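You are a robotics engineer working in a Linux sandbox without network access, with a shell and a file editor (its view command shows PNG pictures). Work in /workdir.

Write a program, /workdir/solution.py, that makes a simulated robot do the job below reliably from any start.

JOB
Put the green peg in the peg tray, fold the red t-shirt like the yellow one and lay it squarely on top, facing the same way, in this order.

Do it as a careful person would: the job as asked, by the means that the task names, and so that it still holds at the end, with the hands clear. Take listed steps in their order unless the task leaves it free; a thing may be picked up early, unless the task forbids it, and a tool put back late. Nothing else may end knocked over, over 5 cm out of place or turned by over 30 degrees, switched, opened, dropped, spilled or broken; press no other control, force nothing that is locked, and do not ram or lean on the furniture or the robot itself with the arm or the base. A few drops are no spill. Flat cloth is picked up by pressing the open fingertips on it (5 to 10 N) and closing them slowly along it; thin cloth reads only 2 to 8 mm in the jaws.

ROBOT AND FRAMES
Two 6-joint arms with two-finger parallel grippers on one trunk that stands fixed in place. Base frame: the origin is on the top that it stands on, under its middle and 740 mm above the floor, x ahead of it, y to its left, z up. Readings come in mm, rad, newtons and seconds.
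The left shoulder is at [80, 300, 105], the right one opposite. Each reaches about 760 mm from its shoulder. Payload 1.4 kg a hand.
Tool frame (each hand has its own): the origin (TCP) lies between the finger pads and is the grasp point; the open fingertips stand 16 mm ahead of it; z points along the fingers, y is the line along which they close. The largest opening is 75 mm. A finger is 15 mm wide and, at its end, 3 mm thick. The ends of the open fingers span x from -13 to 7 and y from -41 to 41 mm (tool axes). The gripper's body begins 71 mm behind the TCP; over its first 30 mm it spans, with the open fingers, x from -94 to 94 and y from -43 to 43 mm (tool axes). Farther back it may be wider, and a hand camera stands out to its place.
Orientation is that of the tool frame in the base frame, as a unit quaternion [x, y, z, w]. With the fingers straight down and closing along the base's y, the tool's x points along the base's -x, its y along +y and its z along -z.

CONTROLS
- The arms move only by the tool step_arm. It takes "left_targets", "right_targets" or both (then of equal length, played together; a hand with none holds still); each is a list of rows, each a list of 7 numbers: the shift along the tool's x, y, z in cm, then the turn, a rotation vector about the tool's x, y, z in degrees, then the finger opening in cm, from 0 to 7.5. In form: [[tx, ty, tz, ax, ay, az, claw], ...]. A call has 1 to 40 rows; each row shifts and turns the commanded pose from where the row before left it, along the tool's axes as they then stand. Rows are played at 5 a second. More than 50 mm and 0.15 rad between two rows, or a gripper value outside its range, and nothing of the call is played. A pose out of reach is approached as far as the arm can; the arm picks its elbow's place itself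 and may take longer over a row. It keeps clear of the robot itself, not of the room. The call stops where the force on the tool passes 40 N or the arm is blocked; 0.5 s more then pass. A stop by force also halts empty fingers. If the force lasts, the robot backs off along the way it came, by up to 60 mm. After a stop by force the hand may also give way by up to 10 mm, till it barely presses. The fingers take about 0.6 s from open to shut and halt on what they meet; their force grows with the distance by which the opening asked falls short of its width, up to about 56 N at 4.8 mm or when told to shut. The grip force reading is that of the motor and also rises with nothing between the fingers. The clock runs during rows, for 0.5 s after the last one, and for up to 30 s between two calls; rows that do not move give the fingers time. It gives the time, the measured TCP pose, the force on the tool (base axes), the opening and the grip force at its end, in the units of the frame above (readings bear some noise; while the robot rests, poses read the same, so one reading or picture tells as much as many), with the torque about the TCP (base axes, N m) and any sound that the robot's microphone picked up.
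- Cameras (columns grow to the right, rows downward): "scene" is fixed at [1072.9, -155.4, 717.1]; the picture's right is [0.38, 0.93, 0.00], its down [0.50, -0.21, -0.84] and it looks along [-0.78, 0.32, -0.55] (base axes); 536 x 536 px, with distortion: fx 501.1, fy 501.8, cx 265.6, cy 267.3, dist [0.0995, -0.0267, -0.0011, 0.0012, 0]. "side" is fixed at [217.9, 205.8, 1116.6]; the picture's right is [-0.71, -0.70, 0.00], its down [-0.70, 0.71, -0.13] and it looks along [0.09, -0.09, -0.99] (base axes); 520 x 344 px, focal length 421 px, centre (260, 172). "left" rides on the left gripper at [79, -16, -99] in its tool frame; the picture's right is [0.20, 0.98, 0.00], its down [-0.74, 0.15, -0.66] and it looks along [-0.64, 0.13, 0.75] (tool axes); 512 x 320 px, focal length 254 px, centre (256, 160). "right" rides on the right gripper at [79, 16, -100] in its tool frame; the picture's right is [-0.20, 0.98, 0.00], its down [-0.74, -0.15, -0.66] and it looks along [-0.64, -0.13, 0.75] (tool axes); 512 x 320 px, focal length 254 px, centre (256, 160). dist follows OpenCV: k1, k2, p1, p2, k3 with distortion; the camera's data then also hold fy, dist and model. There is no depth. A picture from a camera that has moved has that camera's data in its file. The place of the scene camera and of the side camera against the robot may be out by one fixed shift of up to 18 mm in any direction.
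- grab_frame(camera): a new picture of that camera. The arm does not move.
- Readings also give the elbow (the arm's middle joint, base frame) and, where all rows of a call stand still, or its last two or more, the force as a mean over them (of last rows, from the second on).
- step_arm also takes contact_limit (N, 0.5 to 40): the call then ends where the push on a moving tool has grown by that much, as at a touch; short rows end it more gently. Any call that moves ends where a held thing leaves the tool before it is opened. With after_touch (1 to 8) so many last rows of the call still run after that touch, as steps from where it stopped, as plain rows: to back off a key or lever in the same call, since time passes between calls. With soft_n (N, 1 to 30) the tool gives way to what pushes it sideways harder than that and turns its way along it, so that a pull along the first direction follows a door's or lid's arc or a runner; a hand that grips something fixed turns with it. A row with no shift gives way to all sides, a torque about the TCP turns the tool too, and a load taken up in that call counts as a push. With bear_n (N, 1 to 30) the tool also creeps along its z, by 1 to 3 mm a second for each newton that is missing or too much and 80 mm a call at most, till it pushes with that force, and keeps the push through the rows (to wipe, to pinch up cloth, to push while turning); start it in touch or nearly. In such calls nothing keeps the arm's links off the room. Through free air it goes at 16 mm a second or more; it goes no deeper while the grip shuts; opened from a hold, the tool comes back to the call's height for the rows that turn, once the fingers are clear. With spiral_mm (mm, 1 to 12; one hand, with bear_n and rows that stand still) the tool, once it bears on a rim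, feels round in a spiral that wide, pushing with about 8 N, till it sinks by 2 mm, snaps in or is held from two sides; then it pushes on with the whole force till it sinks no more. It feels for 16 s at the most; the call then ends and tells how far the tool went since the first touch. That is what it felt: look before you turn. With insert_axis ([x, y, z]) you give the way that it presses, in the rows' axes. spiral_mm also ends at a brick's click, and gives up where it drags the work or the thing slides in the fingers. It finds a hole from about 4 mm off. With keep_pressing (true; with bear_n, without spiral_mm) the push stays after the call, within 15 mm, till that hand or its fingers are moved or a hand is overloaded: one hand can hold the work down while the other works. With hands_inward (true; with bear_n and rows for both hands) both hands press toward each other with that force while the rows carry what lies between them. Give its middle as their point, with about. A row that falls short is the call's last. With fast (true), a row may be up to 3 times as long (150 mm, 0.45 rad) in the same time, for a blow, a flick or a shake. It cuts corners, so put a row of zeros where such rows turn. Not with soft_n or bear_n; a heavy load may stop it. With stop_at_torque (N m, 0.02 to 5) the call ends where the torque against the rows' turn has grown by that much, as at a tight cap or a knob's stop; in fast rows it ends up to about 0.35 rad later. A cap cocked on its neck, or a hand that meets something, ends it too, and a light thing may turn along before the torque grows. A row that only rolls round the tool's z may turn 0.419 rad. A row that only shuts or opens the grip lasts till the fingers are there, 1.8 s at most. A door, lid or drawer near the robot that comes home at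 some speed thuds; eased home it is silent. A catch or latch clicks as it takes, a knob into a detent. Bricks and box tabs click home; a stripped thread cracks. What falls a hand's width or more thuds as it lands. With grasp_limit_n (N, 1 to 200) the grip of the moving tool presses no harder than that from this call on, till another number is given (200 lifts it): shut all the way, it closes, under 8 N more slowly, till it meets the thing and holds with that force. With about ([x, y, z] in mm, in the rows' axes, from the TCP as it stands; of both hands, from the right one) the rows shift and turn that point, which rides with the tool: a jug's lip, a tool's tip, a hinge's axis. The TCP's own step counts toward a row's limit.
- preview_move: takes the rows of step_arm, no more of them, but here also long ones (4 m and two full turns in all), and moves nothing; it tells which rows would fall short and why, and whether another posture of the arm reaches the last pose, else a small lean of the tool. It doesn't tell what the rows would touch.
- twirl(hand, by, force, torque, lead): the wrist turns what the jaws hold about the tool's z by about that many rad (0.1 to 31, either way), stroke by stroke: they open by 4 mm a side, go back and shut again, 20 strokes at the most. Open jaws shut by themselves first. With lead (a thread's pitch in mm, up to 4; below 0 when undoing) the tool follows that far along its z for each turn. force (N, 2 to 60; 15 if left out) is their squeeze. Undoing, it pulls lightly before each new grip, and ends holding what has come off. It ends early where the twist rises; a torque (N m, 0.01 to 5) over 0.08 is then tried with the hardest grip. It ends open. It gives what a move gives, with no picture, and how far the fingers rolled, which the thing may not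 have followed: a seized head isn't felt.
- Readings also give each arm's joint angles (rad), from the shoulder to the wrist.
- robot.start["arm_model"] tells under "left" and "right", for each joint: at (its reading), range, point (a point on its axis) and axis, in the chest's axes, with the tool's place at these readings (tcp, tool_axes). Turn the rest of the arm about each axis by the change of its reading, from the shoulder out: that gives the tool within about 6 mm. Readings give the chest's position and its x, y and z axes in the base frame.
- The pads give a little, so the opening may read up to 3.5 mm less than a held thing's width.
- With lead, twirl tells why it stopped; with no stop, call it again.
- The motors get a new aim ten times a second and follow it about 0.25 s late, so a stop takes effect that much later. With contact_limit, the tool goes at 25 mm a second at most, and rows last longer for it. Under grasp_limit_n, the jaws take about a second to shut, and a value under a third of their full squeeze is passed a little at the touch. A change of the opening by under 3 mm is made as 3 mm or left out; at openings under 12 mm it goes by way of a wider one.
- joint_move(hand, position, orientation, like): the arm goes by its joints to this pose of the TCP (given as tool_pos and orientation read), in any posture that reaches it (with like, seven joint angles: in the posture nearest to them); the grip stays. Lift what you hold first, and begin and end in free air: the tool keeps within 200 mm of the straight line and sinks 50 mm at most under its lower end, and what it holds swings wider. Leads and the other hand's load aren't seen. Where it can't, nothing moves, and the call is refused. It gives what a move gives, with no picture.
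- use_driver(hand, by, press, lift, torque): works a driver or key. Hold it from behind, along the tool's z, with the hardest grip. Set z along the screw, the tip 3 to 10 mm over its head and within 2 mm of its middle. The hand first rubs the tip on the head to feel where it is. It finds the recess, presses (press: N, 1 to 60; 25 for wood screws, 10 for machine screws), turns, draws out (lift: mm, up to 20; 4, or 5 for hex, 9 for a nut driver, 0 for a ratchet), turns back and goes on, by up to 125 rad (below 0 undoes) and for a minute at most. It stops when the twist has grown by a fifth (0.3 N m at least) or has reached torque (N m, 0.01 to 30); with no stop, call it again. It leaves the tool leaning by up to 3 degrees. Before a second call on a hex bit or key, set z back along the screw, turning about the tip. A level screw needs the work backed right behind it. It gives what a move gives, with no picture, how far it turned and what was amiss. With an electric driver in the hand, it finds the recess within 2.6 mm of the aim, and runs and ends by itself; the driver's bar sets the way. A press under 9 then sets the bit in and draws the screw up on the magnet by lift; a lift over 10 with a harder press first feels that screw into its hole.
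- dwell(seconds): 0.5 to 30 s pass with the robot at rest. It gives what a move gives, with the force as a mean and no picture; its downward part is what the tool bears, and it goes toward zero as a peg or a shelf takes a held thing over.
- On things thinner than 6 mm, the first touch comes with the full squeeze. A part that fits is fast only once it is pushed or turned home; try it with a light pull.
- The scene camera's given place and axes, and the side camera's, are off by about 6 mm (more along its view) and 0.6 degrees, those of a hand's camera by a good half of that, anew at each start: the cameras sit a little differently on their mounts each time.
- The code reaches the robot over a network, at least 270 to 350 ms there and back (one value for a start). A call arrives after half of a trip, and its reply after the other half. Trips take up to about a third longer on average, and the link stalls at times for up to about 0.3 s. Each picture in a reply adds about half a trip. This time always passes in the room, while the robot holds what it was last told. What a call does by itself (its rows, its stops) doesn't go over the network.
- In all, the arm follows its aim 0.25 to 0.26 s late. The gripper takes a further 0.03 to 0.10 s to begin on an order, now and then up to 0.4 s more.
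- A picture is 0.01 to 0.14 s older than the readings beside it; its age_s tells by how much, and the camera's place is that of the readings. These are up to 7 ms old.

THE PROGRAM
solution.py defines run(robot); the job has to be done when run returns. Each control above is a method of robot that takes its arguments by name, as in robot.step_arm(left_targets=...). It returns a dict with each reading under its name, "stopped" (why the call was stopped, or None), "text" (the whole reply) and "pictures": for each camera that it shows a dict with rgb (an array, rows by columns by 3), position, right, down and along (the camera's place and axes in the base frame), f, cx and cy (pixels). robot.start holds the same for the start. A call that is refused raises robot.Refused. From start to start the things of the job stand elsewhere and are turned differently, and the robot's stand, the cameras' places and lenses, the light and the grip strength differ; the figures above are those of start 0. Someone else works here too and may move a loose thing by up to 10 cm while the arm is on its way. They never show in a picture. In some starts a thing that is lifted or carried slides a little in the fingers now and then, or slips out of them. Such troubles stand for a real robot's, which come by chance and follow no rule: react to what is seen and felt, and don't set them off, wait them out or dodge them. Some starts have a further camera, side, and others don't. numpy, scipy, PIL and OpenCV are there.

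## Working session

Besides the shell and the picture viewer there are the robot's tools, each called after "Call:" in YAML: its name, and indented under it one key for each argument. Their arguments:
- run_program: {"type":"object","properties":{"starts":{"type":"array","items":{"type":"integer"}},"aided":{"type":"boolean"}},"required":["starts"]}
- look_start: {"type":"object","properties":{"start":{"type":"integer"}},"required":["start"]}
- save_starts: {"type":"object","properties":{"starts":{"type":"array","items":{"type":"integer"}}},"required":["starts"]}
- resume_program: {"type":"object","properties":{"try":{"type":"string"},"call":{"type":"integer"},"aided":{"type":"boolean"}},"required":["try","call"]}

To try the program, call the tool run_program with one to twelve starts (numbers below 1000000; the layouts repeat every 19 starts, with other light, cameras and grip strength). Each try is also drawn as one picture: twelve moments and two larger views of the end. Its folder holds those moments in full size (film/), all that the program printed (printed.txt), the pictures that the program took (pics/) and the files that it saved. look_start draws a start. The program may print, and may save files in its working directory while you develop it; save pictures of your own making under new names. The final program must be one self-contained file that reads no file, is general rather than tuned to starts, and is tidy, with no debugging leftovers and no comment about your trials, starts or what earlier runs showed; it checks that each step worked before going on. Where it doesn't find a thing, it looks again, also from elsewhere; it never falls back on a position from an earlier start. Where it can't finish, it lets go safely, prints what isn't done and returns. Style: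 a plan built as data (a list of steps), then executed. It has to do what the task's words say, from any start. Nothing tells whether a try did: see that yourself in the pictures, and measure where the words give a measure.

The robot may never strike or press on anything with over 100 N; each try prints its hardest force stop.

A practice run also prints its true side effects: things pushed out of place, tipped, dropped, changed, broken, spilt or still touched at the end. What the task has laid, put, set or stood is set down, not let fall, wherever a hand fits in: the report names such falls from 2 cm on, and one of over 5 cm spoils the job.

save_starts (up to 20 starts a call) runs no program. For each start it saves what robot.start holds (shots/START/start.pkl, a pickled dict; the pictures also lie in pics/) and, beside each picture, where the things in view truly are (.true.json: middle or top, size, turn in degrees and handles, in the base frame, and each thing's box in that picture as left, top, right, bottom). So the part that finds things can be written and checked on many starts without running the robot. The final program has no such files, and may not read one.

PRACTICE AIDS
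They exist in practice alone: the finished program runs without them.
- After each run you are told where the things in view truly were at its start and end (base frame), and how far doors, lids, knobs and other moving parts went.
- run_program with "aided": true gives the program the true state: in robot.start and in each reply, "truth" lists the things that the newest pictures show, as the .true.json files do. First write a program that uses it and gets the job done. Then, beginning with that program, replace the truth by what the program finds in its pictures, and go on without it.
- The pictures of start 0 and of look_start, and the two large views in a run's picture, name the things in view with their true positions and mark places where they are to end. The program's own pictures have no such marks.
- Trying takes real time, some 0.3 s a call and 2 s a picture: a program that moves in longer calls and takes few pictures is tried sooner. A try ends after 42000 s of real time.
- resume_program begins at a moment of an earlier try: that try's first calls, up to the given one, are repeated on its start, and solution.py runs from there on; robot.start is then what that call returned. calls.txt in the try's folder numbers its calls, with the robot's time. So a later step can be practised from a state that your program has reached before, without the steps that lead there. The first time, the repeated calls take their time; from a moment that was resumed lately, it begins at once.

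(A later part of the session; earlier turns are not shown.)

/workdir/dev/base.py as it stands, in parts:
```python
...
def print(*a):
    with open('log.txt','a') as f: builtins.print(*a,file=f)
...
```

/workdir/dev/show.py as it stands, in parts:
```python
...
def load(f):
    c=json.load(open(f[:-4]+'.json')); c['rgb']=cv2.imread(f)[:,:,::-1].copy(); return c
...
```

```bash
cd /workdir; cat src/5_job.py; cat src/dbg.py; cat dev/r12.py; cat dev/r13.py
```

```text
# ----------------------------------------------------------------------------------- the job

VAR = dict(bite=34, sweep=1.0, rise=0.27, tent=36, apex=0, lean=0.6, half=40, hold="scoop", over=10, side=0.55)

PEG_LENGTH = 100.0


def edge_pinch(edge, inward, opening=None):
    """A pinch with the outer finger just on the cloth's edge, which it sweeps to the inner one."""
    opening = opening or VAR["bite"]
    return Pinch(edge * FLAT + inward * (opening / 2 + 5) + edge[2] * UP, inward, opening, VAR["sweep"] * inward * opening / 2)


def held_point(pinch):
    """The spot of the cloth that ends between the fingertips."""
    return pinch.point + pinch.closing * pinch.opening / 2


def pair(middle, angle, span):
    return {"left": middle + toward(angle) * span / 2, "right": middle - toward(angle) * span / 2}


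def lifting(pinches, top, turn):
    """Stations from the pinches up to the places top, rising first."""
    stations = []
    for part, rise in ((0.0, 0.2), (0.1, 0.45), (0.3, 0.75), (0.6, 0.97)):
        start = {hand: pinch.point for hand, pinch in pinches.items()}
        lines = [places["left"] - places["right"] for places in (start, top)]
        middle = sum((1 - part) * start[hand] + part * top[hand] for hand in HANDS) / 2
        span = length(lines[0] * FLAT) + (length(lines[1] * FLAT) - length(lines[0] * FLAT)) * part
        places = pair(middle * FLAT, bearing(lines[0]) + turn * (part + rise) / 2, span)
        stations.append(Station({hand: places[hand] + rise * top[hand][2] * UP for hand in HANDS}, turn * (part + rise) / 2))
    return stations


class Job(Bench):
    def find_furniture(self):
        self.tray = self.find_box(TRAY_COLOURS, TRAY_TOP, ((125, 185), (65, 115)))
        pile = self.find_box(["yellow"], PILE_RIM, ((150, 270), (120, 230)))
        self.pile = pile._replace(centre=pile.centre * FLAT + PILE_TOP * UP)
        self.arms.boxes = [self.tray, self.pile]
        self.room = (self.pile.centre + corners_of(self.pile.size) @ turned(self.pile.angle)[:, :2].T)[:, 0].min()

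    def put_peg(self):
        arms = self.arms
        self.look()
        self.find_furniture()
        peg = self.find_box(["green"], PEG_TOP - 4, ((75, 135), (8, 34)))
        posture, pinches = self.stance({"left": Pinch(peg.centre * FLAT + 4 * UP, left_of(toward(peg.angle)), 0)})
        arms.travel(arms.shifted(posture, 62 * UP + 14 * left_of(pinches["left"].closing)), 70)
        seen = self.find_again(self.grab("left"), ["green"], peg._replace(size=(PEG_LENGTH, 18)))
        closing = left_of(toward(seen.angle))
        closing *= np.sign(closing @ pinches["left"].closing)
        posture = arms.through(posture, [{"left": gripping(seen.centre * FLAT + 4 * UP, closing)}])[0][0]
        self.settle(posture, 48)
        arms.move([Leg([arms.shifted(posture, 6 * UP)], 48, 14), Leg([posture], 48, 8), Leg([posture], 0)], grasp_limit_n=25)
        if not 11 < arms.opening("left") < 22:
            raise Setback("the peg is not between the fingers")
        miss = (seen.centre - peg.centre) * FLAT
        self.offset += miss

        tray = self.tray._replace(centre=self.tray.centre + miss)
        posture, pinches = self.stance({"left": Pinch(tray.centre * FLAT + 10 * UP, left_of(toward(tray.angle)), 0)})
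        arms.travel(arms.shifted(posture, 95 * UP + 25 * left_of(pinches["left"].closing) - 60 * pinches["left"].closing), 0)
        view = self.grab("left")
        tray = self.find_again(view, TRAY_COLOURS[:2], tray)
        closing = left_of(toward(tray.angle))
        closing *= np.sign(closing @ pinches["left"].closing)
        other = GRID[(view.map(["blue"], 18) > 0) & (np.linalg.norm(GRID - tray.centre * FLAT, axis=2) < 70)]
        aside = -13 * np.sign((other.mean(0) - tray.centre) @ closing) if len(other) > 30 else 0
        tip, axes = arms.pose("left")
        ahead = (GRID[view.map(["green"], tip[2] + 10) > 0] - tip) @ left_of(closing)
        slid = np.clip(np.percentile(ahead, 99.5) - PEG_LENGTH / 2, -30, 30) if len(ahead) > 20 else 0
        place = tray.centre * FLAT + aside * closing - slid * left_of(closing) + 10 * UP
        posture = arms.through(posture, [{"left": gripping(place, closing)}])[0][0]
        arms.move([Leg([arms.shifted(posture, 60 * UP)], 0, 25)])
        self.settle(arms.shifted(posture, 8 * UP), 0)
        arms.move([Leg([arms.shifted(posture, 6 * UP)], 0, 14), Leg([posture], 0, 8), Leg([posture], 27),
                   Leg([arms.shifted(posture, 50 * UP)], 27, 20)], grasp_limit_n=200)
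        self.look()
        self.find_furniture()

    def open_heap(self):
        outline = self.cloth(14)
        gaps = np.linalg.norm(outline[::2, None] - outline[::2], axis=2)
        ends = sorted(outline[::2][list(np.unravel_index(gaps.argmax(), gaps.shape))], key=lambda end: end @ at(1, 1))
        ends = [farthest(outline, end - other) for end, other in (ends, ends[::-1])]
        line = unit(ends[1] - ends[0])
        pinches = {"right": Pinch(ends[0] + 15 * line + UP, line, 55), "left": Pinch(ends[1] - 19 * line + UP, left_of(line), 55)}
        span, middle, edge = gaps.max() + 22, np.clip(self.room - 280, 200, 230), self.edge
        last = min(edge + 305, -50)
        way = [(edge - 75, 315, 0), (edge - 75, 185, 0), (edge - 20, 75, 0), (edge + 80, 38, 0), (edge + 180, 36, 0.04),
               (last - 37, 30, 0.14), (last, 10, 0.2)]
        stations = [Station(pair(at(middle, inward, up), angle, span - 2 * index), angle - bearing(line))
                    for index, (inward, up, angle) in enumerate(way)]
        self.carry(pinches, [Leg(lifting(pinches, stations[0].places, -bearing(line)) + stations, 0)], opening=50, height=14)
        self.look()

    def bare_side(self):
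        outline, edge = self.cloth(), self.edge
        sleeve = farthest(outline[outline[:, 0] > outline[:, 0].mean()], at(0.5, 1))
        hem = farthest(outline[outline[:, 1] < edge + 180], at(1, -0.35))
        line = unit(sleeve - hem)
        hem = hem + line * max(0, edge + 10 - hem[1]) / line[1]
        pinches = {"right": edge_pinch(hem + 20 * left_of(line) + 3 * UP, line, 46),
                   "left": Pinch(sleeve + 20 * inward_at(outline, sleeve) + 2 * UP, left_of(line), 46)}
        span = length(held_point(pinches["right"]) - pinches["left"].point) - 5
        rise, last, start = VAR["rise"] * span, edge + 312, np.clip(self.room - 400, 100, 140)
        way = [(edge - 70, 310, 0, rise), (edge - 70, 180, 0, rise), (edge - 25, 70, 0.45 * rise, 0.8 * rise),
               (edge + 70, 38, 0.85 * rise, 0.45 * rise), (edge + 190, 36, rise, 15), (last - 35, 30, rise, 5), (last, 10, rise, 0)]
        stations = []
        for inward, up, ahead, above in way:
            ahead = min(ahead, 0.5 * start - 72 - inward)
            along = math.sqrt(span ** 2 - ahead ** 2 - above ** 2)
            stations.append(Station({"right": at(start, inward, up), "left": at(start + along, inward + ahead, up + above)},
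                                    math.atan2(ahead, along) - bearing(line)))
        self.carry(pinches, [Leg(lifting(pinches, stations[0].places, -bearing(line)) + stations, 0)], opening=46)
        self.look()

    def fold_sides(self):
        outline, edge = self.cloth(), self.edge
        corner = farthest(outline, at(-1, -0.8))
        seam, up = line_through(stretch(outline, corner, -40, -190))
        hem = crossing(outline, seam + 62 * left_of(up), -up)
        neck = farthest(outline[(outline - seam) @ left_of(up) < 150], up + 0.15 * left_of(up))
        shoulder = stretch(outline, neck, 38, 43).mean(0)
        line = unit(shoulder - hem)
        pinches = {"right": Pinch(hem + 18 * line + 3 * UP, left_of(line), VAR["tent"]),
                   "left": Pinch(shoulder - 20 * line + 3 * UP, left_of(line), VAR["tent"])}
        span, angle = np.clip(length(pinches["left"].point - pinches["right"].point), 350, 370), 0.08
        last = at(min(self.room - 70, 455), edge + 334) - toward(angle) * span / 2
        way = [(edge - 75, 310, 0), (edge - 75, 190, 0), (edge - 25, 75, 0.03), (edge + 70, 38, 0.06), (edge + 170, 38, angle),
               (edge + 250, 72, angle), (last[1], 142, angle)]
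        stations = [Station(pair(at(last[0] + 0.04 * (last[1] - inward), inward, up), turn, span), turn - bearing(line))
                    for inward, up, turn in way]
        route = [Leg(lifting(pinches, stations[0].places, -bearing(line)) + stations, 0)]
        self.take(pinches, route)
        self.lead(route)

        self.views = [self.grab("side")]
        outline, held = self.cloth(), stations[-1].places
        seam, up = line_through(stretch(outline, crossing(outline, held["right"] * FLAT + 110 * ALONG, -INWARD), 80, -80))
        across = left_of(toward(angle))
        ends = {hand: held[hand] * FLAT - across * ((held[hand] - seam) @ left_of(up) + beyond)
                for hand, beyond in (("right", 108), ("left", 118))}
        log("   seam", seam, round(math.degrees(bearing(up))), ends, "edge", edge)
        way = [[(232, 162, 0), (165, 148, 0.4), (105, 95, 1), (72, 45, 1), (28, 34, 1), (0, 16, 1)],
               [(235, 135, 0), (175, 95, 0.4), (120, 55, 1), (72, 40, 1), (28, 34, 1), (0, 16, 1)]][VAR["apex"]]
        stations = [Station({hand: end + short * across + up * UP for hand, end in ends.items()},
                            angle - bearing(line), -UP + lean * VAR["lean"] * across) for short, up, lean in way]
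        self.lead([Leg(stations, 0, 36)])
        self.release(stations[-1], -26 * across, 30)
        self.look()

    def fold_in_half(self):
        outline = self.cloth()
        up = toward(box_round(outline).angle)
        across = left_of(up)
        middle = outline.mean(0) + up * ((outline @ up).max() - 224 - outline.mean(0) @ up)
        pinches = {hand: Pinch(crossing(outline, middle, side * across) - 15 * side * across + 6 * UP, up, VAR["half"])
                   for hand, side in (("left", 1), ("right", -1))}
        way = [(8, 50, 0.2), (45, 115, 0.3), (100, 180, 0.5), (135, 212, 0.6), (90, 192, 1), (35, 155, 1), (-25, 100, 1),
               (-72, 45, 1), (-100, 22, 1)]
        stations = [Station({hand: pinch.point * FLAT + ahead * up + height * UP + side * 2 * across
                             for (hand, pinch), side in zip(pinches.items(), (1, -1))}, 0.0, -UP + lean * VAR["lean"] * up)
                    for ahead, height, lean in way]
        self.carry(pinches, [Leg(stations[:4], 0, 40), Leg(stations[4:], 0, 32)], -26 * up, 30, 8)
        self.up = up
        self.look()

    def lay_on_pile(self):
        self.find_furniture()
        outline, pile = self.cloth(12), self.pile
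        collar = toward(pile.angle) * np.sign(math.sin(pile.angle))
        corner = pile.centre + collar * (pile.size[0] / 2 - 25) + left_of(collar) * pile.size[1] / 2
        here = dict(self.misses)
        self.line_up(self.stance({"left": Pinch(corner + 10 * UP, collar, 0)})[0], 0, PILE_RIM, "yellow")
        there, self.misses = self.misses["left"], here

        box = box_round(outline)
        up = toward(bearing(self.up) + wrapped(box.angle - bearing(self.up), math.pi / 2))
        side = left_of(up)
        bulk = GRID[self.map(["red"], 12) > 0]
        middle = bulk[np.linalg.norm(bulk - box.centre, axis=1) < 170].mean(0)
        fold = crossing(outline, middle, -up)
        size = (outline @ up).max() - fold @ up
        slant = unit(up + 0.85 * side)
        pinch = {"scoop": Pinch(fold + 13 * up, up, 50, 18 * up, -UP - VAR["side"] * side),
                 "tent": Pinch(fold + 20 * up, up, 34, 0 * up, -UP - VAR["side"] * side),
                 "slant": Pinch(fold + 17 * up, left_of(slant), 30, 0 * up, -UP - 0.65 * slant)}[VAR["hold"]]
        pinch = pinch._replace(point=pinch.point + 10 * UP)
        inset = {"scoop": 14, "tent": 12, "slant": 15}[VAR["hold"]]
        turn, over = wrapped(bearing(collar) - bearing(up)), VAR["over"]
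        start = (pinch.point + pinch.sweep) * FLAT
        end = pile.centre - collar * (size / 2 - inset)
        log("   packet", size, box, "fold", fold, "pile", pile, "there", there)

        def station(place, part, swing=0.0):
            return Station({"left": place}, part * turn, turned(part * turn) @ (pinch.pointing - swing * up), side)

        lift = [station(start + back * up + height * UP, 0) for back, height in ((5, 55), (40, 110), (100, 170), (150, 215), (180, 262))]
        top = end + (227 + over / 2) * collar + 240 * UP
        lift += [station((1 - part) * lift[-1].places["left"] + part * top + 12 * UP, part) for part in (0.3, 0.65)] + [station(top, 1)]
        way = [(227 + over / 2, 222 - over), (176 + 0.6 * over, 195 - 0.6 * over), (121 + over / 2, 160 - 0.3 * over),
               (59 + 0.4 * over, 102), (16 + 0.3 * over, 54), (2 + 0.1 * over, 30), (0, 20)]
        laying = [station(end + back * collar + height * UP, 1) for back, height in way]
        route = [Leg(lift, 0, 36), Leg(laying[:1], 0, 20, 3), Leg(laying[1:], 0, 26)]
        self.take({"left": pinch}, route, 14)
        self.lead([Leg(lift[:5], 0, 36)])
        self.misses["left"] = there
        self.lead([Leg(lift[5:], 0, 36)] + route[1:2])
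        self.grab("scene")
        self.lead(route[2:])
        self.grab("scene")
        self.release(laying[-1], -36 * collar, 28)
        self.look()


PLAN = [Job.put_peg, Job.open_heap, Job.bare_side, Job.fold_sides, Job.fold_in_half, Job.lay_on_pile]


# ======================= development only =======================
import builtins, time, traceback, pickle
np.set_printoptions(precision=1, suppress=True, linewidth=200)
def log(*a):
    with open('log.txt', 'a') as f: builtins.print(*a, file=f)
PEGS=[(252,-82),(206,-194),(263,-172),(315,-24),(235,-58),(181,-95),(191,-144),(225,153),(117,15),(317,-69),(196,-209),(171,18),(165,81),(273,-64),(156,-32),(247,-120),(233,-151),(59,-107),(191,6)]
DBG = dict(tag='', t0=time.time(), truth={}, n=0)
def layout(robot):
    p = [t for t in robot.start['truth'] if t['name'] == 'green peg'][0]['centre']
    return int(np.argmin([math.hypot(p[0] - a, p[1] - b) for a, b in PEGS]))
def wrap(cls, name, after=None, before=None):
    inner = getattr(cls, name)
    def outer(self, *a, **k):
        if before: before(self, *a, **k)
        r = None
        try:
            r = inner(self, *a, **k); return r
        finally:
            if after: after(self, r, *a, **k)
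    setattr(cls, name, outer)
def after_play(s, r, paths, **k):
    r = s.reading; DBG['n'] += 1
    extra = [l[:200] for l in r['text'].split('\n') if l and not l.startswith(('left_', 'right_', 'chest', 'clock', 'left joints', 'right joints'))]
    log(f"[{r['clock']:.1f}s real {time.time()-DBG['t0']:.0f}] {DBG['tag']} rows {len(next(iter(paths.values())))}", (r['stopped'] or '')[:150], extra or '')
def after_move(s, r, legs, **k):
    for h, q in legs[-1].postures[-1].items():
        p, R = s.pose(h); p1, R1 = pose_of(h, q)
        log('    ', h, 'at', p, 'err', p - p1, 'jerr', np.degrees(joints_for(h, p, R) - q), 'tilt', round(math.degrees(math.acos(min(1, -R[2, 2])))), 'open', s.opening(h), 'F', np.array(s.reading[h + '_wrist_force']))
wrap(Arms, 'play', after_play); wrap(Arms, 'move', after_move)
def tt(p): return (TO_TABLE @ p).round().astype(int).tolist()
def grab(self, camera):
    shift = self.offset * (camera == "side")
    r = self.robot.grab_frame(camera=camera); DBG['n'] += 1
    for t in r.get('truth', []):
        if 'centre' in t: DBG['truth'][t['name']] = t
    t = DBG['truth'].get('red t-shirt')
    if t and camera == 'side':
        log('   truth', [tt(p) for p in t['own_corners']], 'neck', tt(t['neck']), 'open', t['lies_open'], 'top', t['top_z'], {k: v for k, v in t.items() if k not in ('name', 'centre', 'corners', 'own_corners', 'neck', 'lies_open', 'top_z', 'box')} or '')
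    with open('snaps.txt', 'a') as f: builtins.print(repr((DBG['tag'], (camera,), DBG['truth'])), file=f)
    with open('states.pkl', 'ab') as f: pickle.dump((DBG['tag'], camera, DBG['n'], {k: v for k, v in self.arms.reading.items() if k != 'pictures'}, shift, self.whites, self.edge), f)
    view = View(camera, r['pictures'][camera], self.arms, self.whites[camera], shift); self.whites[camera] = view.white
    return view
if 'Bench' in globals():
    Bench.grab = grab
    wrap(Bench, 'miss', lambda s, r, hand, point, *a: log('   miss', hand, point, '->', r))
    wrap(Bench, 'find_box', lambda s, r, c, *a: log('   box', c, r))
    wrap(Bench, 'find_again', lambda s, r, v, c, box, *a: log('   again', c, r and (r.centre - box.centre, round(math.degrees(r.angle - box.angle)))))
    wrap(Bench, 'look', lambda s, r: s.grab('scene') if DBG['tag'] in DBG.get('scene', ()) else None)
    wrap(Bench, 'take', before=lambda s, pinches, *a, **k: log('   pinch', {h: (p.point, round(math.degrees(bearing(p.closing)))) for h, p in pinches.items()}))
def drive(robot, plan, job=None):
    job = job or Job(robot)
    for step in plan:
        DBG['tag'] = step.__name__
        for attempt in range(3):
            log('==', step.__name__, attempt, 'call', DBG['n'])
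            try:
                step(job); break
            except Setback as e:
                log('   SETBACK', e)
                try: job.let_go(); job.look()
                except Setback as e2: log('   SETBACK in let_go', e2); return job
                if 'slipped' in str(e) or 'left the tool' in str(e): return job
            except Exception:
                log(traceback.format_exc()); return job
        else: return job
    return job
def after_through(s, r, posture, stations, idle=None):
    if idle is not None: return
    for q, st in zip(r[0], stations):
        for h in q:
            e = length(pose_of(h, q[h])[0] - st[h].tip)
            if e > 2: log('   SHORT', DBG['tag'], h, st[h].tip, round(e))
    ws = [(q['left'], st['left'].wishes[3]) for q, st in zip(r[0], stations) if 'left' in st and len(st['left'].wishes) > 3]
    if ws: log('   hinge off/tilt', [(round(math.degrees(math.acos(min(1, pose_of('left', q)[1] @ w[0] @ w[1])))), round(math.degrees(math.acos(-pose_of('left', q)[1][2, 2])))) for q, w in ws])
def after_stance(s, r, pinches, *a):
    for h, q in r[0].items():
        R = pose_of(h, q)[1]; tilt = math.degrees(math.acos(min(1, -R[2, 2]))); off = math.degrees(math.acos(min(1, R[:, 1] @ r[1][h].closing))); slant = math.degrees(math.asin(R[2, 1]))
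        if tilt > 30 or off > 10 or abs(slant) > 2: log('   STANCE', DBG['tag'], h, pinches[h].point, 'tilt', round(tilt), 'off', round(off), 'slant', round(slant, 1))
wrap(Arms, 'through', after_through); wrap(Bench, 'stance', after_stance)
ORDER=[0,1,2,4,5,7,8,9,12,13,15,16]
def run(robot):
    n=layout(robot); k=ORDER.index(n) if n in ORDER else n
    VAR.update(hold=('scoop','tent','slant')[k%3], apex=k%2, over=(10,35)[k//2%2], rise=(0.27,0.2)[k//6], half=(40,30)[k//4%2])
    DBG['scene']=('fold_sides','fold_in_half','lay_on_pile')
    log('VARIANT',n,VAR); drive(robot,PLAN)
ORDER=[0,1,2,3,4,5,7,8,9,11,12,14]
def slabs(job,cam='side'):
    job.grab(cam); out=[]
    for n in ('folded yellow t-shirt','folded blue t-shirt'):
        t=DBG['truth'][n]; out.append((TO_TABLE@t['centre'],t['yaw']-45))
    return out
def report(job,name,before):
    now=slabs(job)
    log('TEST',name,*[f"{c} d={b[0]-a[0]} turn={b[1]-a[1]:.0f}" for c,a,b in zip(('yellow','blue'),before,now)]); return now
def stroke(job,pts,closing,opening,force=0,pointing=-UP,step=12):
    arms=job.arms
    if closing is None:
        closing=left_of(unit((pts[0]-FOOT['left'])*FLAT))
    posture,p=job.stance({'left':Pinch(pts[0],closing,opening,pointing=pointing)})
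    closing=p['left'].closing
    arms.travel(arms.shifted(posture,(62-pts[0][2])*UP),opening)
    arms.move([Leg([arms.shifted(posture,12*UP)],opening,12)],learn=True)
    ps=arms.through(posture,[{'left':gripping(q,closing,pointing)} for q in pts])[0]
    pr=(lambda q:pressing(q,force)) if force else (lambda q:q)
    arms.move([Leg([ps[0]],opening,8),Leg([pr(ps[0])],opening,8)])
    arms.move([Leg([pr(q) for q in ps[1:]],opening,step)])
    arms.move([Leg([arms.shifted(arms.posture(['left']),30*UP)],opening,12),Leg([arms.raised(ps[-1])],opening)])
def run(robot):
    n=layout(robot); k=ORDER.index(n); job=Job(robot); job.look(); DBG['tag']='pile'
    for t in robot.start['truth']:
        if 'centre' in t: DBG['truth'].setdefault(t['name'],t)
    s=slabs(job); log('START',n,s)
    def attempt(name,*a,**kw):
        nonlocal s
        try: stroke(job,*a,**kw)
        except Setback as e:
            log('   SETBACK',e); job.arms.move([Leg([job.arms.raised(job.arms.posture(['left']))],None)])
        s=report(job,name,s)
    def P(i,a,b,z): return s[i][0]*FLAT+turned(math.radians(s[i][1]))@at(a,b,z)
    F=(3,8,16)[k%3]; op=(0,60)[k//3%2]
    attempt(f'top F{F} open{op}',[P(0,-40,0,42),P(0,-40,0,42)-at(25,0),P(0,-40,0,42)-at(50,0)],INWARD,op,F)
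    d=(s[0][0]-s[1][0])[0]
    attempt('push yellow',[P(0,-125,0,33),P(0,-110,0,33),P(0,-95+35-d,0,33)],INWARD,60)
    attempt(f'ledge F{F}',[P(1,-82,0,21),P(1,-82,0,21)-at(30,0),P(1,-82,0,21)-at(60,0)],INWARD,op,F)
    attempt('push both',[P(1,-130,0,9),P(1,-110,0,9),P(1,-95+70,0,9)],INWARD,70)
    attempt('hook',[P(0,95+22,50,26),P(0,95+10,50,22),P(0,95-30,50,12),P(0,95-70,50,10),P(0,95-110,50,10)],None,0)
    job.look(); job.grab('scene')
```

View /workdir/start0/pics/000_scene.png

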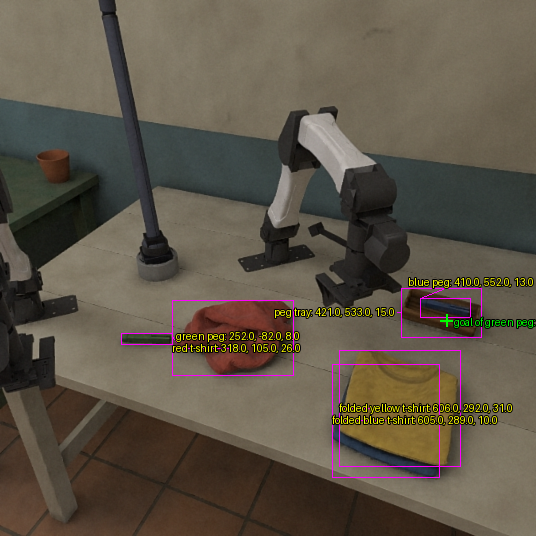

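```bash
cd /workdir; cat dev/last.py dev/show.py dev/rep.py dev/fake2.py dev/ed.py; ls; ls runs 2>/dev/null | tail -30; cat shots/0/*side*.true.json 2>/dev/null | head -80; ls shots/0 shots/0/pics
```

```text
"""python3 dev/last.py RUN tag,tag starts [kw]: last side map of each tag, one row a start"""
import sys,glob,cv2,numpy as np
sys.path.insert(0,'/workdir/dev')
from show import *
run,tags=sys.argv[1:3]; rest=sys.argv[3:]; only=[a for a in rest if a.isdigit()]; kw=dict(res=2.0,u0=-40,u1=580,v0=-420,v1=80); kw.update((a.split('=')[0],float(a.split('=')[1])) for a in rest if '=' in a); cols=int(kw.pop('cols',0)); ims=[]; tags=tags.split(',')
for d in sorted(glob.glob(f'/workdir/runs/{run}_start*'),key=lambda d:int(d.split('start')[1].split('_')[0])):
    s=d.split('start')[1]
    if only and s not in only: continue
    sn=snaps(d)
    for tag in tags:
        hit=[x for x in sn if x[0]==tag and 'side' in x[1]]
        if hit:
            im,px=uvmap(load(hit[-1][1]['side']),**kw); t=hit[-1][2].get('red t-shirt')
            if t:
                for k,p in enumerate(t['own_corners']+[t['neck']]): cv2.putText(im,'0123n'[k],tuple(np.add(px(p@U,p@V),(-4,4)).tolist()),0,0.4,(0,255,0),1)
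            cv2.putText(im,s+' '+tag,(5,15),0,0.5,(0,255,255),1); ims.append(im)
        elif len(tags)>1 and ims: ims.append(np.zeros_like(ims[-1]))
cv2.imwrite('/workdir/dev/o.png',mont(ims,cols or (len(tags) if len(tags)>2 else 4)))
"""python3 dev/show.py RUN cam tag[,tag..] [raw] [starts..]: ortho maps in table axes (right=-U.. up=-V) of tagged snaps"""
import cv2,sys,glob,json,numpy as np,os
sys.path.insert(0,'/workdir/dev')
from mont import mont
from ortho import project
U=np.array([1,1,0])/2**.5; V=np.array([-1,1,0])/2**.5
def load(f):
    c=json.load(open(f[:-4]+'.json')); c['rgb']=cv2.imread(f)[:,:,::-1].copy(); return c
def snaps(d):
    """[(tag, {cam: file}, truth)]"""
    fs=sorted(f for f in glob.glob(f'{d}/pics/*.png') if not os.path.basename(f).startswith('000_') and os.path.exists(f[:-4]+'.json')); out=[]
    if not os.path.exists(f'{d}/snaps.txt'): return out
    for l in open(f'{d}/snaps.txt'):
        tag,cams,truth=eval(l); got={}
        for c in cams:
            if fs: got[c]=fs.pop(0); assert c in got[c],(c,got[c])
        out.append((tag,got,truth))
    return out
def uvmap(c,z=3,res=1.6,u0=-80,u1=560,v0=-460,v1=60):
    Vv,Uu=np.meshgrid(np.arange(v1,v0,-res),np.arange(u0,u1,res),indexing='ij')
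    P=Uu[...,None]*U+Vv[...,None]*V+[0,0,z]
    uv=np.nan_to_num(project(c,P),nan=-9).astype(np.float32)
    im=cv2.remap(c['rgb'],uv[...,0]-0.5,uv[...,1]-0.5,cv2.INTER_LINEAR)[:,:,::-1].copy()
    px=lambda u,v:(int((u-u0)/res),int((v1-v)/res))
    for u in range(-100,900,100):
        for v in range(-400,200,100): cv2.circle(im,px(u,v),1 if u and v else 2,(255,255,0),-1)
    return im,px
if __name__=='__main__':
    run,cam,tags=sys.argv[1:4]; rest=sys.argv[4:]; raw='raw' in rest; only=[a for a in rest if a.isdigit()]; kw=dict((a.split('=')[0],float(a.split('=')[1])) for a in rest if '=' in a); cols=int(kw.pop('cols',0)); sc=kw.pop('sc',0.7)
    ims=[]
    for d in sorted(glob.glob(f'/workdir/runs/{run}_start*'),key=lambda d:int(d.split('start')[1].split('_')[0])):
        s=d.split('start')[1]
        if only and s not in only: continue
        for tag,got,truth in snaps(d):
            if tag in tags.split(',') and cam in got:
                c=load(got[cam])
                if raw: im=cv2.resize(c['rgb'][:,:,::-1],None,fx=sc,fy=sc,interpolation=cv2.INTER_AREA if sc<1 else cv2.INTER_CUBIC)
                else:
                    im,px=uvmap(c,**kw); t=truth.get('red t-shirt')
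                    if t:
                        for k,p in enumerate(t['own_corners']+[t['neck']]): cv2.putText(im,'0123n'[k],tuple(np.add(px(p@U,p@V),(-4,4)).tolist()),0,0.4,(0,255,0),1)
                cv2.putText(im,s+' '+tag,(5,20),0,0.7,(0,255,255),2); ims.append(im)
    cv2.imwrite('/workdir/dev/o.png',mont(ims,cols or (3 if len(ims)<10 else 4)))
"""rebuild the Views of a run: states(run,start) -> [(tag,cam,n,reading,picture,shift,whites,edge,truth)]"""
import sys,pickle,glob,numpy as np,cv2,math
sys.path.insert(0,'/workdir/dev')
from vt import S,R,paint
from show import snaps,load
from mont import mont
def states(run,s):
    d=f'/workdir/runs/{run}_start{s}'; out=[]; f=open(d+'/states.pkl','rb')
    for tag,got,truth in snaps(d):
        try: t,cam,n,reading,shift,whites,edge=pickle.load(f)[:7]
        except EOFError: break
        out.append(dict(tag=t,cam=cam,n=n,reading=reading,pic=load(got[cam]),shift=shift,whites=whites,edge=edge,truth=truth,file=got[cam]))
    return out
def view(x,own=False): return S.View(x['cam'],x['pic'],S.Arms(R(x['reading'])),x['whites'][x['cam']],x['shift'])
"""dry run: kinematic stand-in with drawn maps. python3 dev/fake2.py [-v] starts"""
import sys,pickle,json,glob,os,numpy as np,importlib.util,time,math,cv2
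from scipy.spatial.transform import Rotation as Rot
sys.path.insert(0,'/workdir/dev')
from col import truth
def loadsol():
    spec=importlib.util.spec_from_file_location('sol','/workdir/solution.py'); S=importlib.util.module_from_spec(spec); spec.loader.exec_module(S); return S
HALF=[(0,15),(60,-5),(148,35),(243,115),(190,198),(148,178),(148,413)]
def shirt(stage,job):
    if stage=='put_peg': return None
    e=job.edge
    def st(pts,o,deg):
        up=S.toward(math.radians(deg)); return [S.at(*o)-t*up+s*S.left_of(up) for s,t in pts]
    other=[(-s,t) for s,t in HALF[::-1]]; inner=[(0,15),(60,-5),(93,10),(84,413)]; o2=(min(job.room-70,455)+35,0)
    d=np.clip(job.room-280,200,230)-215; b=np.clip(job.room-400,100,140); deg=-15 if e>-350 else -8
    hb=S.at(b-15,e+335)+413*S.toward(math.radians(deg))-148*S.left_of(S.toward(math.radians(deg)))
    return {'bare_side':[(65+d,-100),(370+d,-28),(372+d,-80),(345+d,-92),(470+d,-280),(300+d,-420),(150+d,-420),(80+d,-280),(0+d,-280)],
      'fold_sides':st([(225,140),(190,198),(148,178),(148,413)]+other[:-1],hb[:2],deg) if job.arms.opening('left')>10 else st(inner+other,(o2[0]-5,e+322),4.6),
      'fold_in_half':st(inner+[(-s,t) for s,t in inner[::-1]],(o2[0],e+150),4.6),'lay_on_pile':st([(0,15),(60,-5),(93,10),(88,219),(-88,219),(-93,10),(-60,-5)],(o2[0]-100,e+142),4.6)}.get(stage)
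class Fake:
    class Refused(Exception): pass
    def __init__(s,n):
        s.start=pickle.load(open(f'/workdir/shots/{n}/start.pkl','rb')); s.T=truth(n)
        s.start['truth']=list(s.T.values()); s.r=dict(s.start); s.r['text']=''; s.warn={}
    def say(s,*a):
        key=(S.DBG['tag'],a[0],a[1])
        if key not in s.warn: s.warn[key]=1; S.log('WARN',S.DBG['tag'],*a)
    def step_arm(s,**k):
        r=dict(s.r); P={}
        for h in S.HANDS:
            if h+'_targets' in k:
                p=np.array(r[h+'_tool_pos']);R=Rot.from_quat(r[h+'_orientation']).as_matrix(); rows=k[h+'_targets']; assert 0<len(rows)<=40; P[h]=[]
                for row in rows:
                    m=3 if k.get('fast') else 1
                    assert np.linalg.norm(row[:3])<=5*m and np.radians(np.linalg.norm(row[3:6]))<=0.15*m and 0<=row[6]<=7.5,row
                    p=p+R@np.array(row[:3])*10; R=R@Rot.from_rotvec(np.radians(row[3:6])).as_matrix()
                    A=S.TO_TABLE@R; tip=S.TO_TABLE@p+A@S.TIP; q=S.joints_for(h,tip,A); P[h].append(q); t,_,b=S.chain(h,q); b=b[0]
                    if min((q-S.LOW).min(),(S.HIGH-q).min())<0.012 or S.length(t[0]-tip)>1: s.say('LIMIT',h,tip,np.degrees(q))
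                    c=(np.linalg.norm(np.cross(b,S.POLE),axis=1)-S.RADII).min()
                    if c<52: s.say('POLE',h,tip,round(c))
                    if S.length((tip-S.FOOT[h])[:2])<195 and tip[2]<200: s.say('OWN',h,tip)
                r[h+'_tool_pos']=p.tolist(); r[h+'_orientation']=Rot.from_matrix(R).as_quat().tolist(); r[h+'_opening']=max(16 if S.DBG['tag']=='put_peg' else 3,row[6]*10)
        for h in S.HANDS:
            if h not in P:
                A=S.TO_TABLE@Rot.from_quat(r[h+'_orientation']).as_matrix(); P[h]=[S.joints_for(h,S.TO_TABLE@r[h+'_tool_pos']+A@S.TIP,A)]*len(rows)
        a,b=(S.chain(h,np.array(P[h]))[2] for h in S.HANDS); G=np.linalg.norm(a[:,:,None]-b[:,None],axis=3)-S.RADII[:,None]-S.RADII; c=G.min(); i=np.unravel_index(G.argmin(),G.shape)
        if c<24: s.say('CLOSE',S.DBG['n'],round(c),'row,ballL,ballR',[int(x) for x in i],'of',len(rows),[S.chain(h,P[h][i[0]])[0][0] for h in S.HANDS])
        r['clock']+=0.85+0.2*len(rows); s.r=r; return r
    def grab_frame(s,camera): return s.start
    def dwell(s,seconds): return s.r
def patch(f):
    def draw(pts):
        m=np.full(S.GRID_SHAPE,-1,np.float32); cv2.fillPoly(m,[S.cell_of(np.array([S.at(*p[:2]) for p in pts]))],1); return m
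    def rect(n):
        t=f.T[n]; return S.TO_TABLE@t['centre']+S.corners_of(t['size'][:2])@S.turned(math.radians(t['yaw']-45))[:,:2].T
    def mp(job,colours,height,views=None):
        c=colours[0]
        if c=='red':
            pts=shirt(S.DBG['tag'],job)
            if pts is None:
                t=f.T['red t-shirt']; oc=np.array(t['own_corners']); A=S.unit((S.TO_TABLE@(oc[3]-oc[2]))*S.FLAT)
                pts=[S.TO_TABLE@t['centre']+a*A+b*S.left_of(A) for a,b in [(-154,35),(-90,-60),(-20,-110),(50,-50),(117,0),(112,30),(0,90),(-100,75)]]
        else: pts=rect({'green':'green peg','brown':'peg tray','yellow':'folded yellow t-shirt'}[c])
        return np.where(S.GRID[...,1]<job.edge,np.float32(-1),draw(pts))
    S.Bench.map=mp
    S.View.front_edge=lambda v: -332. if (S.TO_TABLE@f.T['folded yellow t-shirt']['centre'])[1]>-190 else -382.
if __name__=='__main__':
    os.makedirs('/tmp/fk',exist_ok=True); os.chdir('/tmp/fk')
    for n in [int(a) for a in sys.argv[1:] if a.isdigit()]:
        for x in glob.glob('*'): os.remove(x)
        S=loadsol(); t=time.time(); f=Fake(n); patch(f); S.run(f); print('start',n,'cpu',round(time.time()-t,1),'clock',round(f.r['clock'],1))
        print(''.join(l[:200].rstrip()+'\n' for l in open('log.txt') if '-v' in sys.argv or not l.startswith(('     ','   truth','   box','   again','   miss','   pinch','[','==','VAR'))),end='')
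def sub(f,a,b,n=1):
    f='/workdir/src/'+f if '/' not in f else f
    s=open(f).read(); assert a in s,(f,a); open(f,'w').write(s.replace(a,b) if n==0 else s.replace(a,b,n))
def block(f,start,end,new):
    """replace from start up to (not including) end"""
    f='/workdir/src/'+f if '/' not in f else f
    s=open(f).read(); i=s.index(start); j=s.index(end,i+1) if end else len(s); open(f,'w').write(s[:i]+new+s[j:])
dev
pics
runs
shots
solution.py
src
start0
011_start16
011_start18
011_start2
011_start4
011_start5
011_start9
012_start0
012_start1
012_start12
012_start13
012_start15
012_start16
012_start2
012_start4
012_start5
012_start7
012_start8
012_start9
013_start0
013_start1
013_start11
013_start12
013_start14
013_start2
013_start3
013_start4
013_start5
013_start7
013_start8
013_start9
shots/0:
pics
start.pkl

shots/0/pics:
000_left.json
000_left.png
000_left.true.json
000_right.json
000_right.png
000_right.true.json
000_scene.json
000_scene.png
000_scene.true.json
000_side.json
000_side.png
000_side.true.json
```

```bash
cd /workdir; python3 dev/last.py 012 open_heap,bare_side,fold_sides,fold_in_half 0 2 5 8 12 15 u1=760 res=2.2; cat shots/0/pics/000_side.true.json | python3 -c "
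import json,sys
for t in json.load(sys.stdin): print(t)
" | cut -c1-700
```

```text
time_s
things
```

View /workdir/dev/o.png

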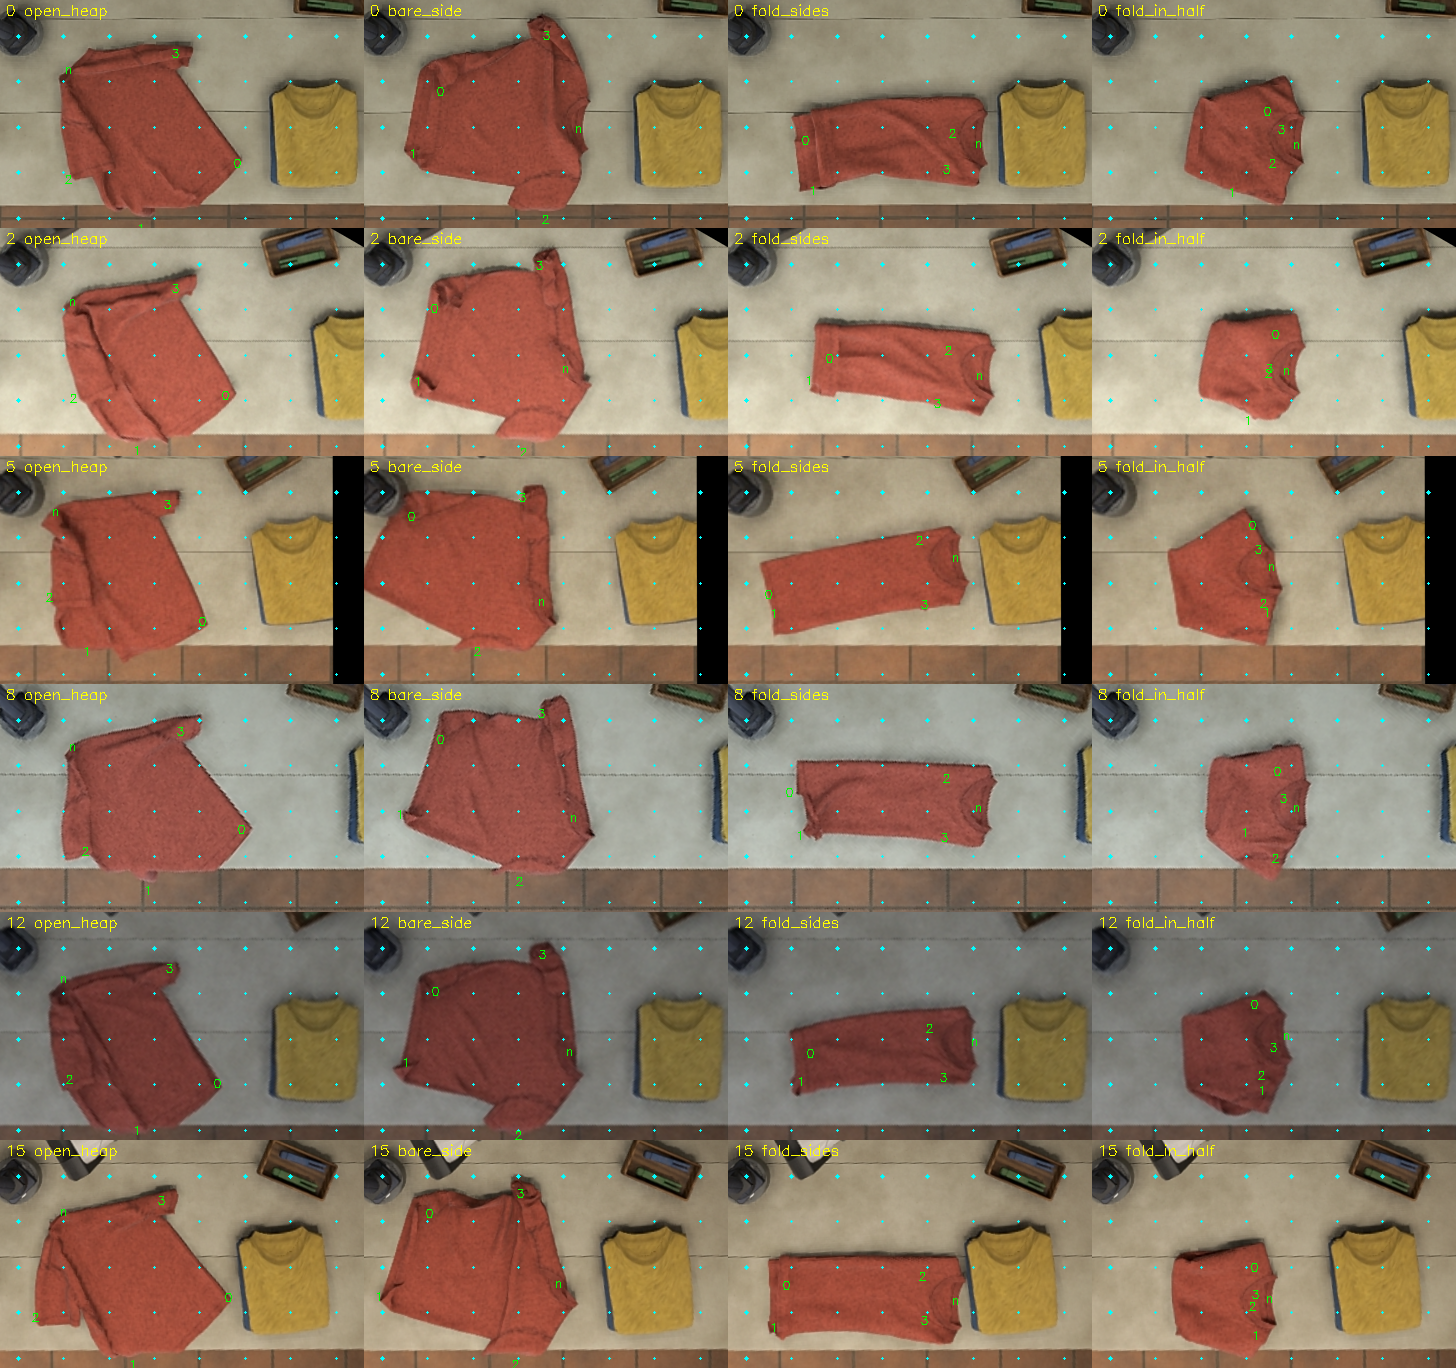

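```bash
cd /workdir
sed -n '/def fold_first/,$p' dev/src_011/5_job.py | head -150; grep -n "def " dev/src_011/5_job.py; cat dev/r11.py; ls runs | grep 011
```

```text
    def fold_first_side(self):
        outline, edge = self.cloth(), self.edge
        corner = farthest(outline, at(-1, -0.8))
        seam, up = line_through(stretch(outline, corner, -40, -190))
        hem = crossing(outline, seam + 62 * left_of(up), -up)
        shoulder = crossing(outline, hem, unit(400 * up - 10 * left_of(up)))
        line = unit(shoulder - hem)
        pinches = {"right": Pinch(hem + 16 * line + 3 * UP, left_of(line), VAR["tent"]),
                   "left": Pinch(shoulder - VAR["inset"] * line + 3 * UP, left_of(line), VAR["tent"])}
        span, angle = length(pinches["left"].point - pinches["right"].point) - 3, 0.12
        last = at(min(self.room - 26, 485) - VAR["inset"], edge + 322) - toward(angle) * span / 2
        way = [(edge - 75, 310, 0), (edge - 75, 190, 0), (edge - 25, 75, 0.04), (edge + 70, 38, 0.08), (edge + 170, 36, angle),
               (last[1] - 30, 30, angle), (last[1], 12, angle)]
        stations = [Station(pair(at(last[0] + 0.06 * (last[1] - inward), inward, up), turn, span), turn - bearing(line),
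                            -UP - 0.5 * (up < 50) * INWARD) for inward, up, turn in way]
        self.carry(pinches, [Leg(lifting(pinches, stations[0].places, -bearing(line)) + stations, 0)],
                   letting_go(stations[-1], 28 * INWARD, 30))
        self.look()

    def fold_second_side(self):
        outline = self.cloth()
        inner, up = line_through(stretch(outline, crossing(outline, outline.mean(0), INWARD), -150, 150))
        inward = left_of(up)
        bottom = crossing(outline, inner - 100 * inward, -up) + 100 * inward
        hem = farthest(outline[(outline - bottom) @ up < 120], -up - inward)
        tip = farthest(outline[((outline - bottom) @ up > 200) & (outline[:, 1] > self.edge + 8)], 0.2 * up - inward)
        into = unit(inward_at(outline, tip) + 1.5 * inward)
        pinches = {"left": edge_pinch(tip + 4 * into + 3 * UP, into),
                   "right": edge_pinch(hem + 12 * inward + 3 * UP, up) if VAR["hem_along"] else edge_pinch(hem + 15 * up + 3 * UP, inward)}
        normal = left_of(unit(413 * up - 16 * inward))
        self.carry(pinches, *folding(pinches, {hand: (bottom - 170 * inward, normal) for hand in HANDS}, 8, VAR["lean"]))
        self.look()

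    def fold_half(self):
        outline = self.cloth()
        self.up = up = toward(box_round(outline).angle)
        top, across = (outline @ up).max(), left_of(up)
        corners = {hand: farthest(outline[outline @ up < top - 300], side * across - up) for hand, side in (("left", 1), ("right", -1))}
        middle = crossing(outline, sum(corners.values()) / 2 + 50 * up, -up)
        pinches = {"two": {hand: edge_pinch(corners[hand] + 15 * up + 5 * UP, -side * across) for hand, side in (("left", 1), ("right", -1))},
                   "two_t": {hand: edge_pinch(corners[hand] - 12 * side * across + 5 * UP, up) for hand, side in (("left", 1), ("right", -1))},
                   "one": {"left": Pinch(middle + 16 * up + 5 * UP, across, 70)},
                   "one_t": {"left": edge_pinch(middle + 5 * UP, up, 44)}}[VAR["half"]]
        self.carry(pinches, *folding(pinches, {hand: (up * (top - 226), up) for hand in HANDS}, 18, VAR["lean"]))
        self.look()

    def transfer(self):
        outline, pile, up = self.cloth(10), self.pile, self.up
        collar = toward(pile.angle) * np.sign(math.sin(pile.angle))
        out, lead = {"collar": (up, collar), "fold": (-up, -collar), "side": (-left_of(up), left_of(collar))}[VAR["hold"]]
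        middle = (box_round(outline).centre + outline.mean(0)) / 2
        near, far = crossing(outline, middle, out), crossing(outline, middle, -out)
        pinch = {0: edge_pinch(near + 8 * UP, -out, 48), 1: Pinch(near - 13 * out + 8 * UP, -out, 56, -20 * out)}[VAR["scoop"]]
        hang = length(far - near) - 28
        foot = pile.centre - lead * length(far - near) / 2
        turn = wrapped(bearing(lead) - bearing(-out))
        start = pinch.point + pinch.sweep
        way = [Station({"left": start * FLAT - part * hang * out + rise * hang * UP}) for part, rise in ((0.1, 0.25), (0.4, 0.6), (0.8, 1.1))]
        over = foot - 10 * lead + (hang + 45) * UP
        way += [Station({"left": (1 - part) * way[-1].places["left"] * FLAT + part * over * FLAT + over[2] * UP}, turn * part, -UP - part * lead)
                for part in (0.3, 0.65)]
        hanging = Station({"left": over}, turn, -UP - 1.2 * lead, (8, 1, 1))
        laying = [Station({"left": foot + part * hang * lead + rise * hang * UP}, turn, -UP - 1.2 * lead, (8, 1, 1))
                  for part, rise in ((0.0, 1.05), (0.18, 0.9), (0.45, 0.7), (0.75, 0.42), (0.95, 0.2), (1.02, 0.1))]
        route = [Leg(way + [hanging], 0, 36), Leg(laying[:1], 0, rows=3), Leg(laying[1:], 0, 28)]
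        closed, closings, misses = self.take({"left": pinch}, route, 10)
        legs = self.legs(closed, closings, route + letting_go(laying[-1], 40 * lead, 26), misses)
        self.arms.move([Leg([self.arms.shifted(closed, 10 * UP)], 0)] + legs[:1])
        self.grab("scene")
        self.arms.move(legs[1:3])
        self.grab("scene")
        self.arms.move(legs[3:])
        self.look()


PLAN = [Job.put_peg, Job.open_heap, Job.bare_side, Job.fold_first_side, Job.fold_second_side, Job.fold_half, Job.transfer]
10:def edge_pinch(edge, inward, opening=None):
16:def held_point(pinch):
21:def pair(middle, angle, span):
25:def letting_go(last, brush=np.zeros(3), opening=40):
27:    def moved(shift):
33:def lifting(pinches, top, turn):
46:def folding(pinches, lines, top, lean):
63:    def find_furniture(self):
69:    def put_peg(self):
108:    def open_heap(self):
125:    def bare_side(self):
146:    def fold_first_side(self):
165:    def fold_second_side(self):
179:    def fold_half(self):
192:    def transfer(self):
ORDER = [0, 1, 2, 4, 5, 9, 10, 12, 13, 14, 16, 18]
def run(robot):
    L = layout(robot); k = ORDER.index(L) if L in ORDER else L % 12
    VAR.update(hold=('collar', 'fold', 'side')[k % 3], half=('two', 'two_t', 'one', 'one_t')[k % 4], scoop=k // 6, hem_along=k // 2 % 2, tent=(34, 44)[k // 3 % 2], inset=(16, 30)[k % 2], bite=(34, 28)[k // 4 % 2])
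    DBG['scene'] = ('fold_first_side', 'fold_second_side', 'fold_half', 'transfer')
    log('VARIANT', L, VAR); drive(robot, PLAN)
011_start0
011_start1
011_start10
011_start12
011_start13
011_start14
011_start16
011_start18
011_start2
011_start4
011_start5
011_start9
```

```bash
cd /workdir; sed -n 25,62p dev/src_011/5_job.py; python3 dev/last.py 011 fold_first_side,fold_second_side,fold_half,transfer 0 2 4 9 12 14 u1=760 res=2.2
```

```text
def letting_go(last, brush=np.zeros(3), opening=40):
    """Open the fingers, moving along brush, and lift them away."""
    def moved(shift):
        return [last._replace(places={hand: place + shift for hand, place in last.places.items()})]
    return [Leg(moved(0.4 * brush + UP), opening, rows=2), Leg(moved(brush + 14 * UP), opening, 25),
            Leg(moved(1.3 * brush + 80 * UP), opening)]


def lifting(pinches, top, turn):
    """Stations from the pinches up to the places top, rising first."""
    stations = []
    for part, rise in ((0.0, 0.2), (0.1, 0.45), (0.3, 0.75), (0.6, 0.97)):
        start = {hand: pinch.point for hand, pinch in pinches.items()}
        lines = [places["left"] - places["right"] for places in (start, top)]
        middle = sum((1 - part) * start[hand] + part * top[hand] for hand in HANDS) / 2
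        span = length(lines[0] * FLAT) + (length(lines[1] * FLAT) - length(lines[0] * FLAT)) * part
        places = pair(middle * FLAT, bearing(lines[0]) + turn * (part + rise) / 2, span)
        stations.append(Station({hand: places[hand] + rise * top[hand][2] * UP for hand in HANDS}, turn * (part + rise) / 2))
    return stations


def folding(pinches, lines, top, lean):
    """The route that turns the pinched edge over; lines gives each hand a point and the inward normal of its fold."""
    stations = []
    for angle in np.radians([25, 55, 90, 125, 155, 180]):
        places = {}
        for hand, pinch in pinches.items():
            point, inward = lines[hand]
            start = pinch.point + pinch.sweep
            beyond = (point - held_point(pinch)) @ inward
            travel = (point - start) @ inward + beyond - 0.6 * top
            part = (1 - math.cos(angle)) / 2
            places[hand] = start * FLAT + inward * travel * part + UP * (0.8 * beyond * math.sin(angle) + (top + 6) * part ** 0.3)
        stations.append(Station(places, 0.0, -UP - lean * part * inward))
    return [Leg(stations[:-1], 0, 36), Leg(stations[-1:], 0, 16)], letting_go(stations[-1], 36 * inward, 26)


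class Job(Bench):
```

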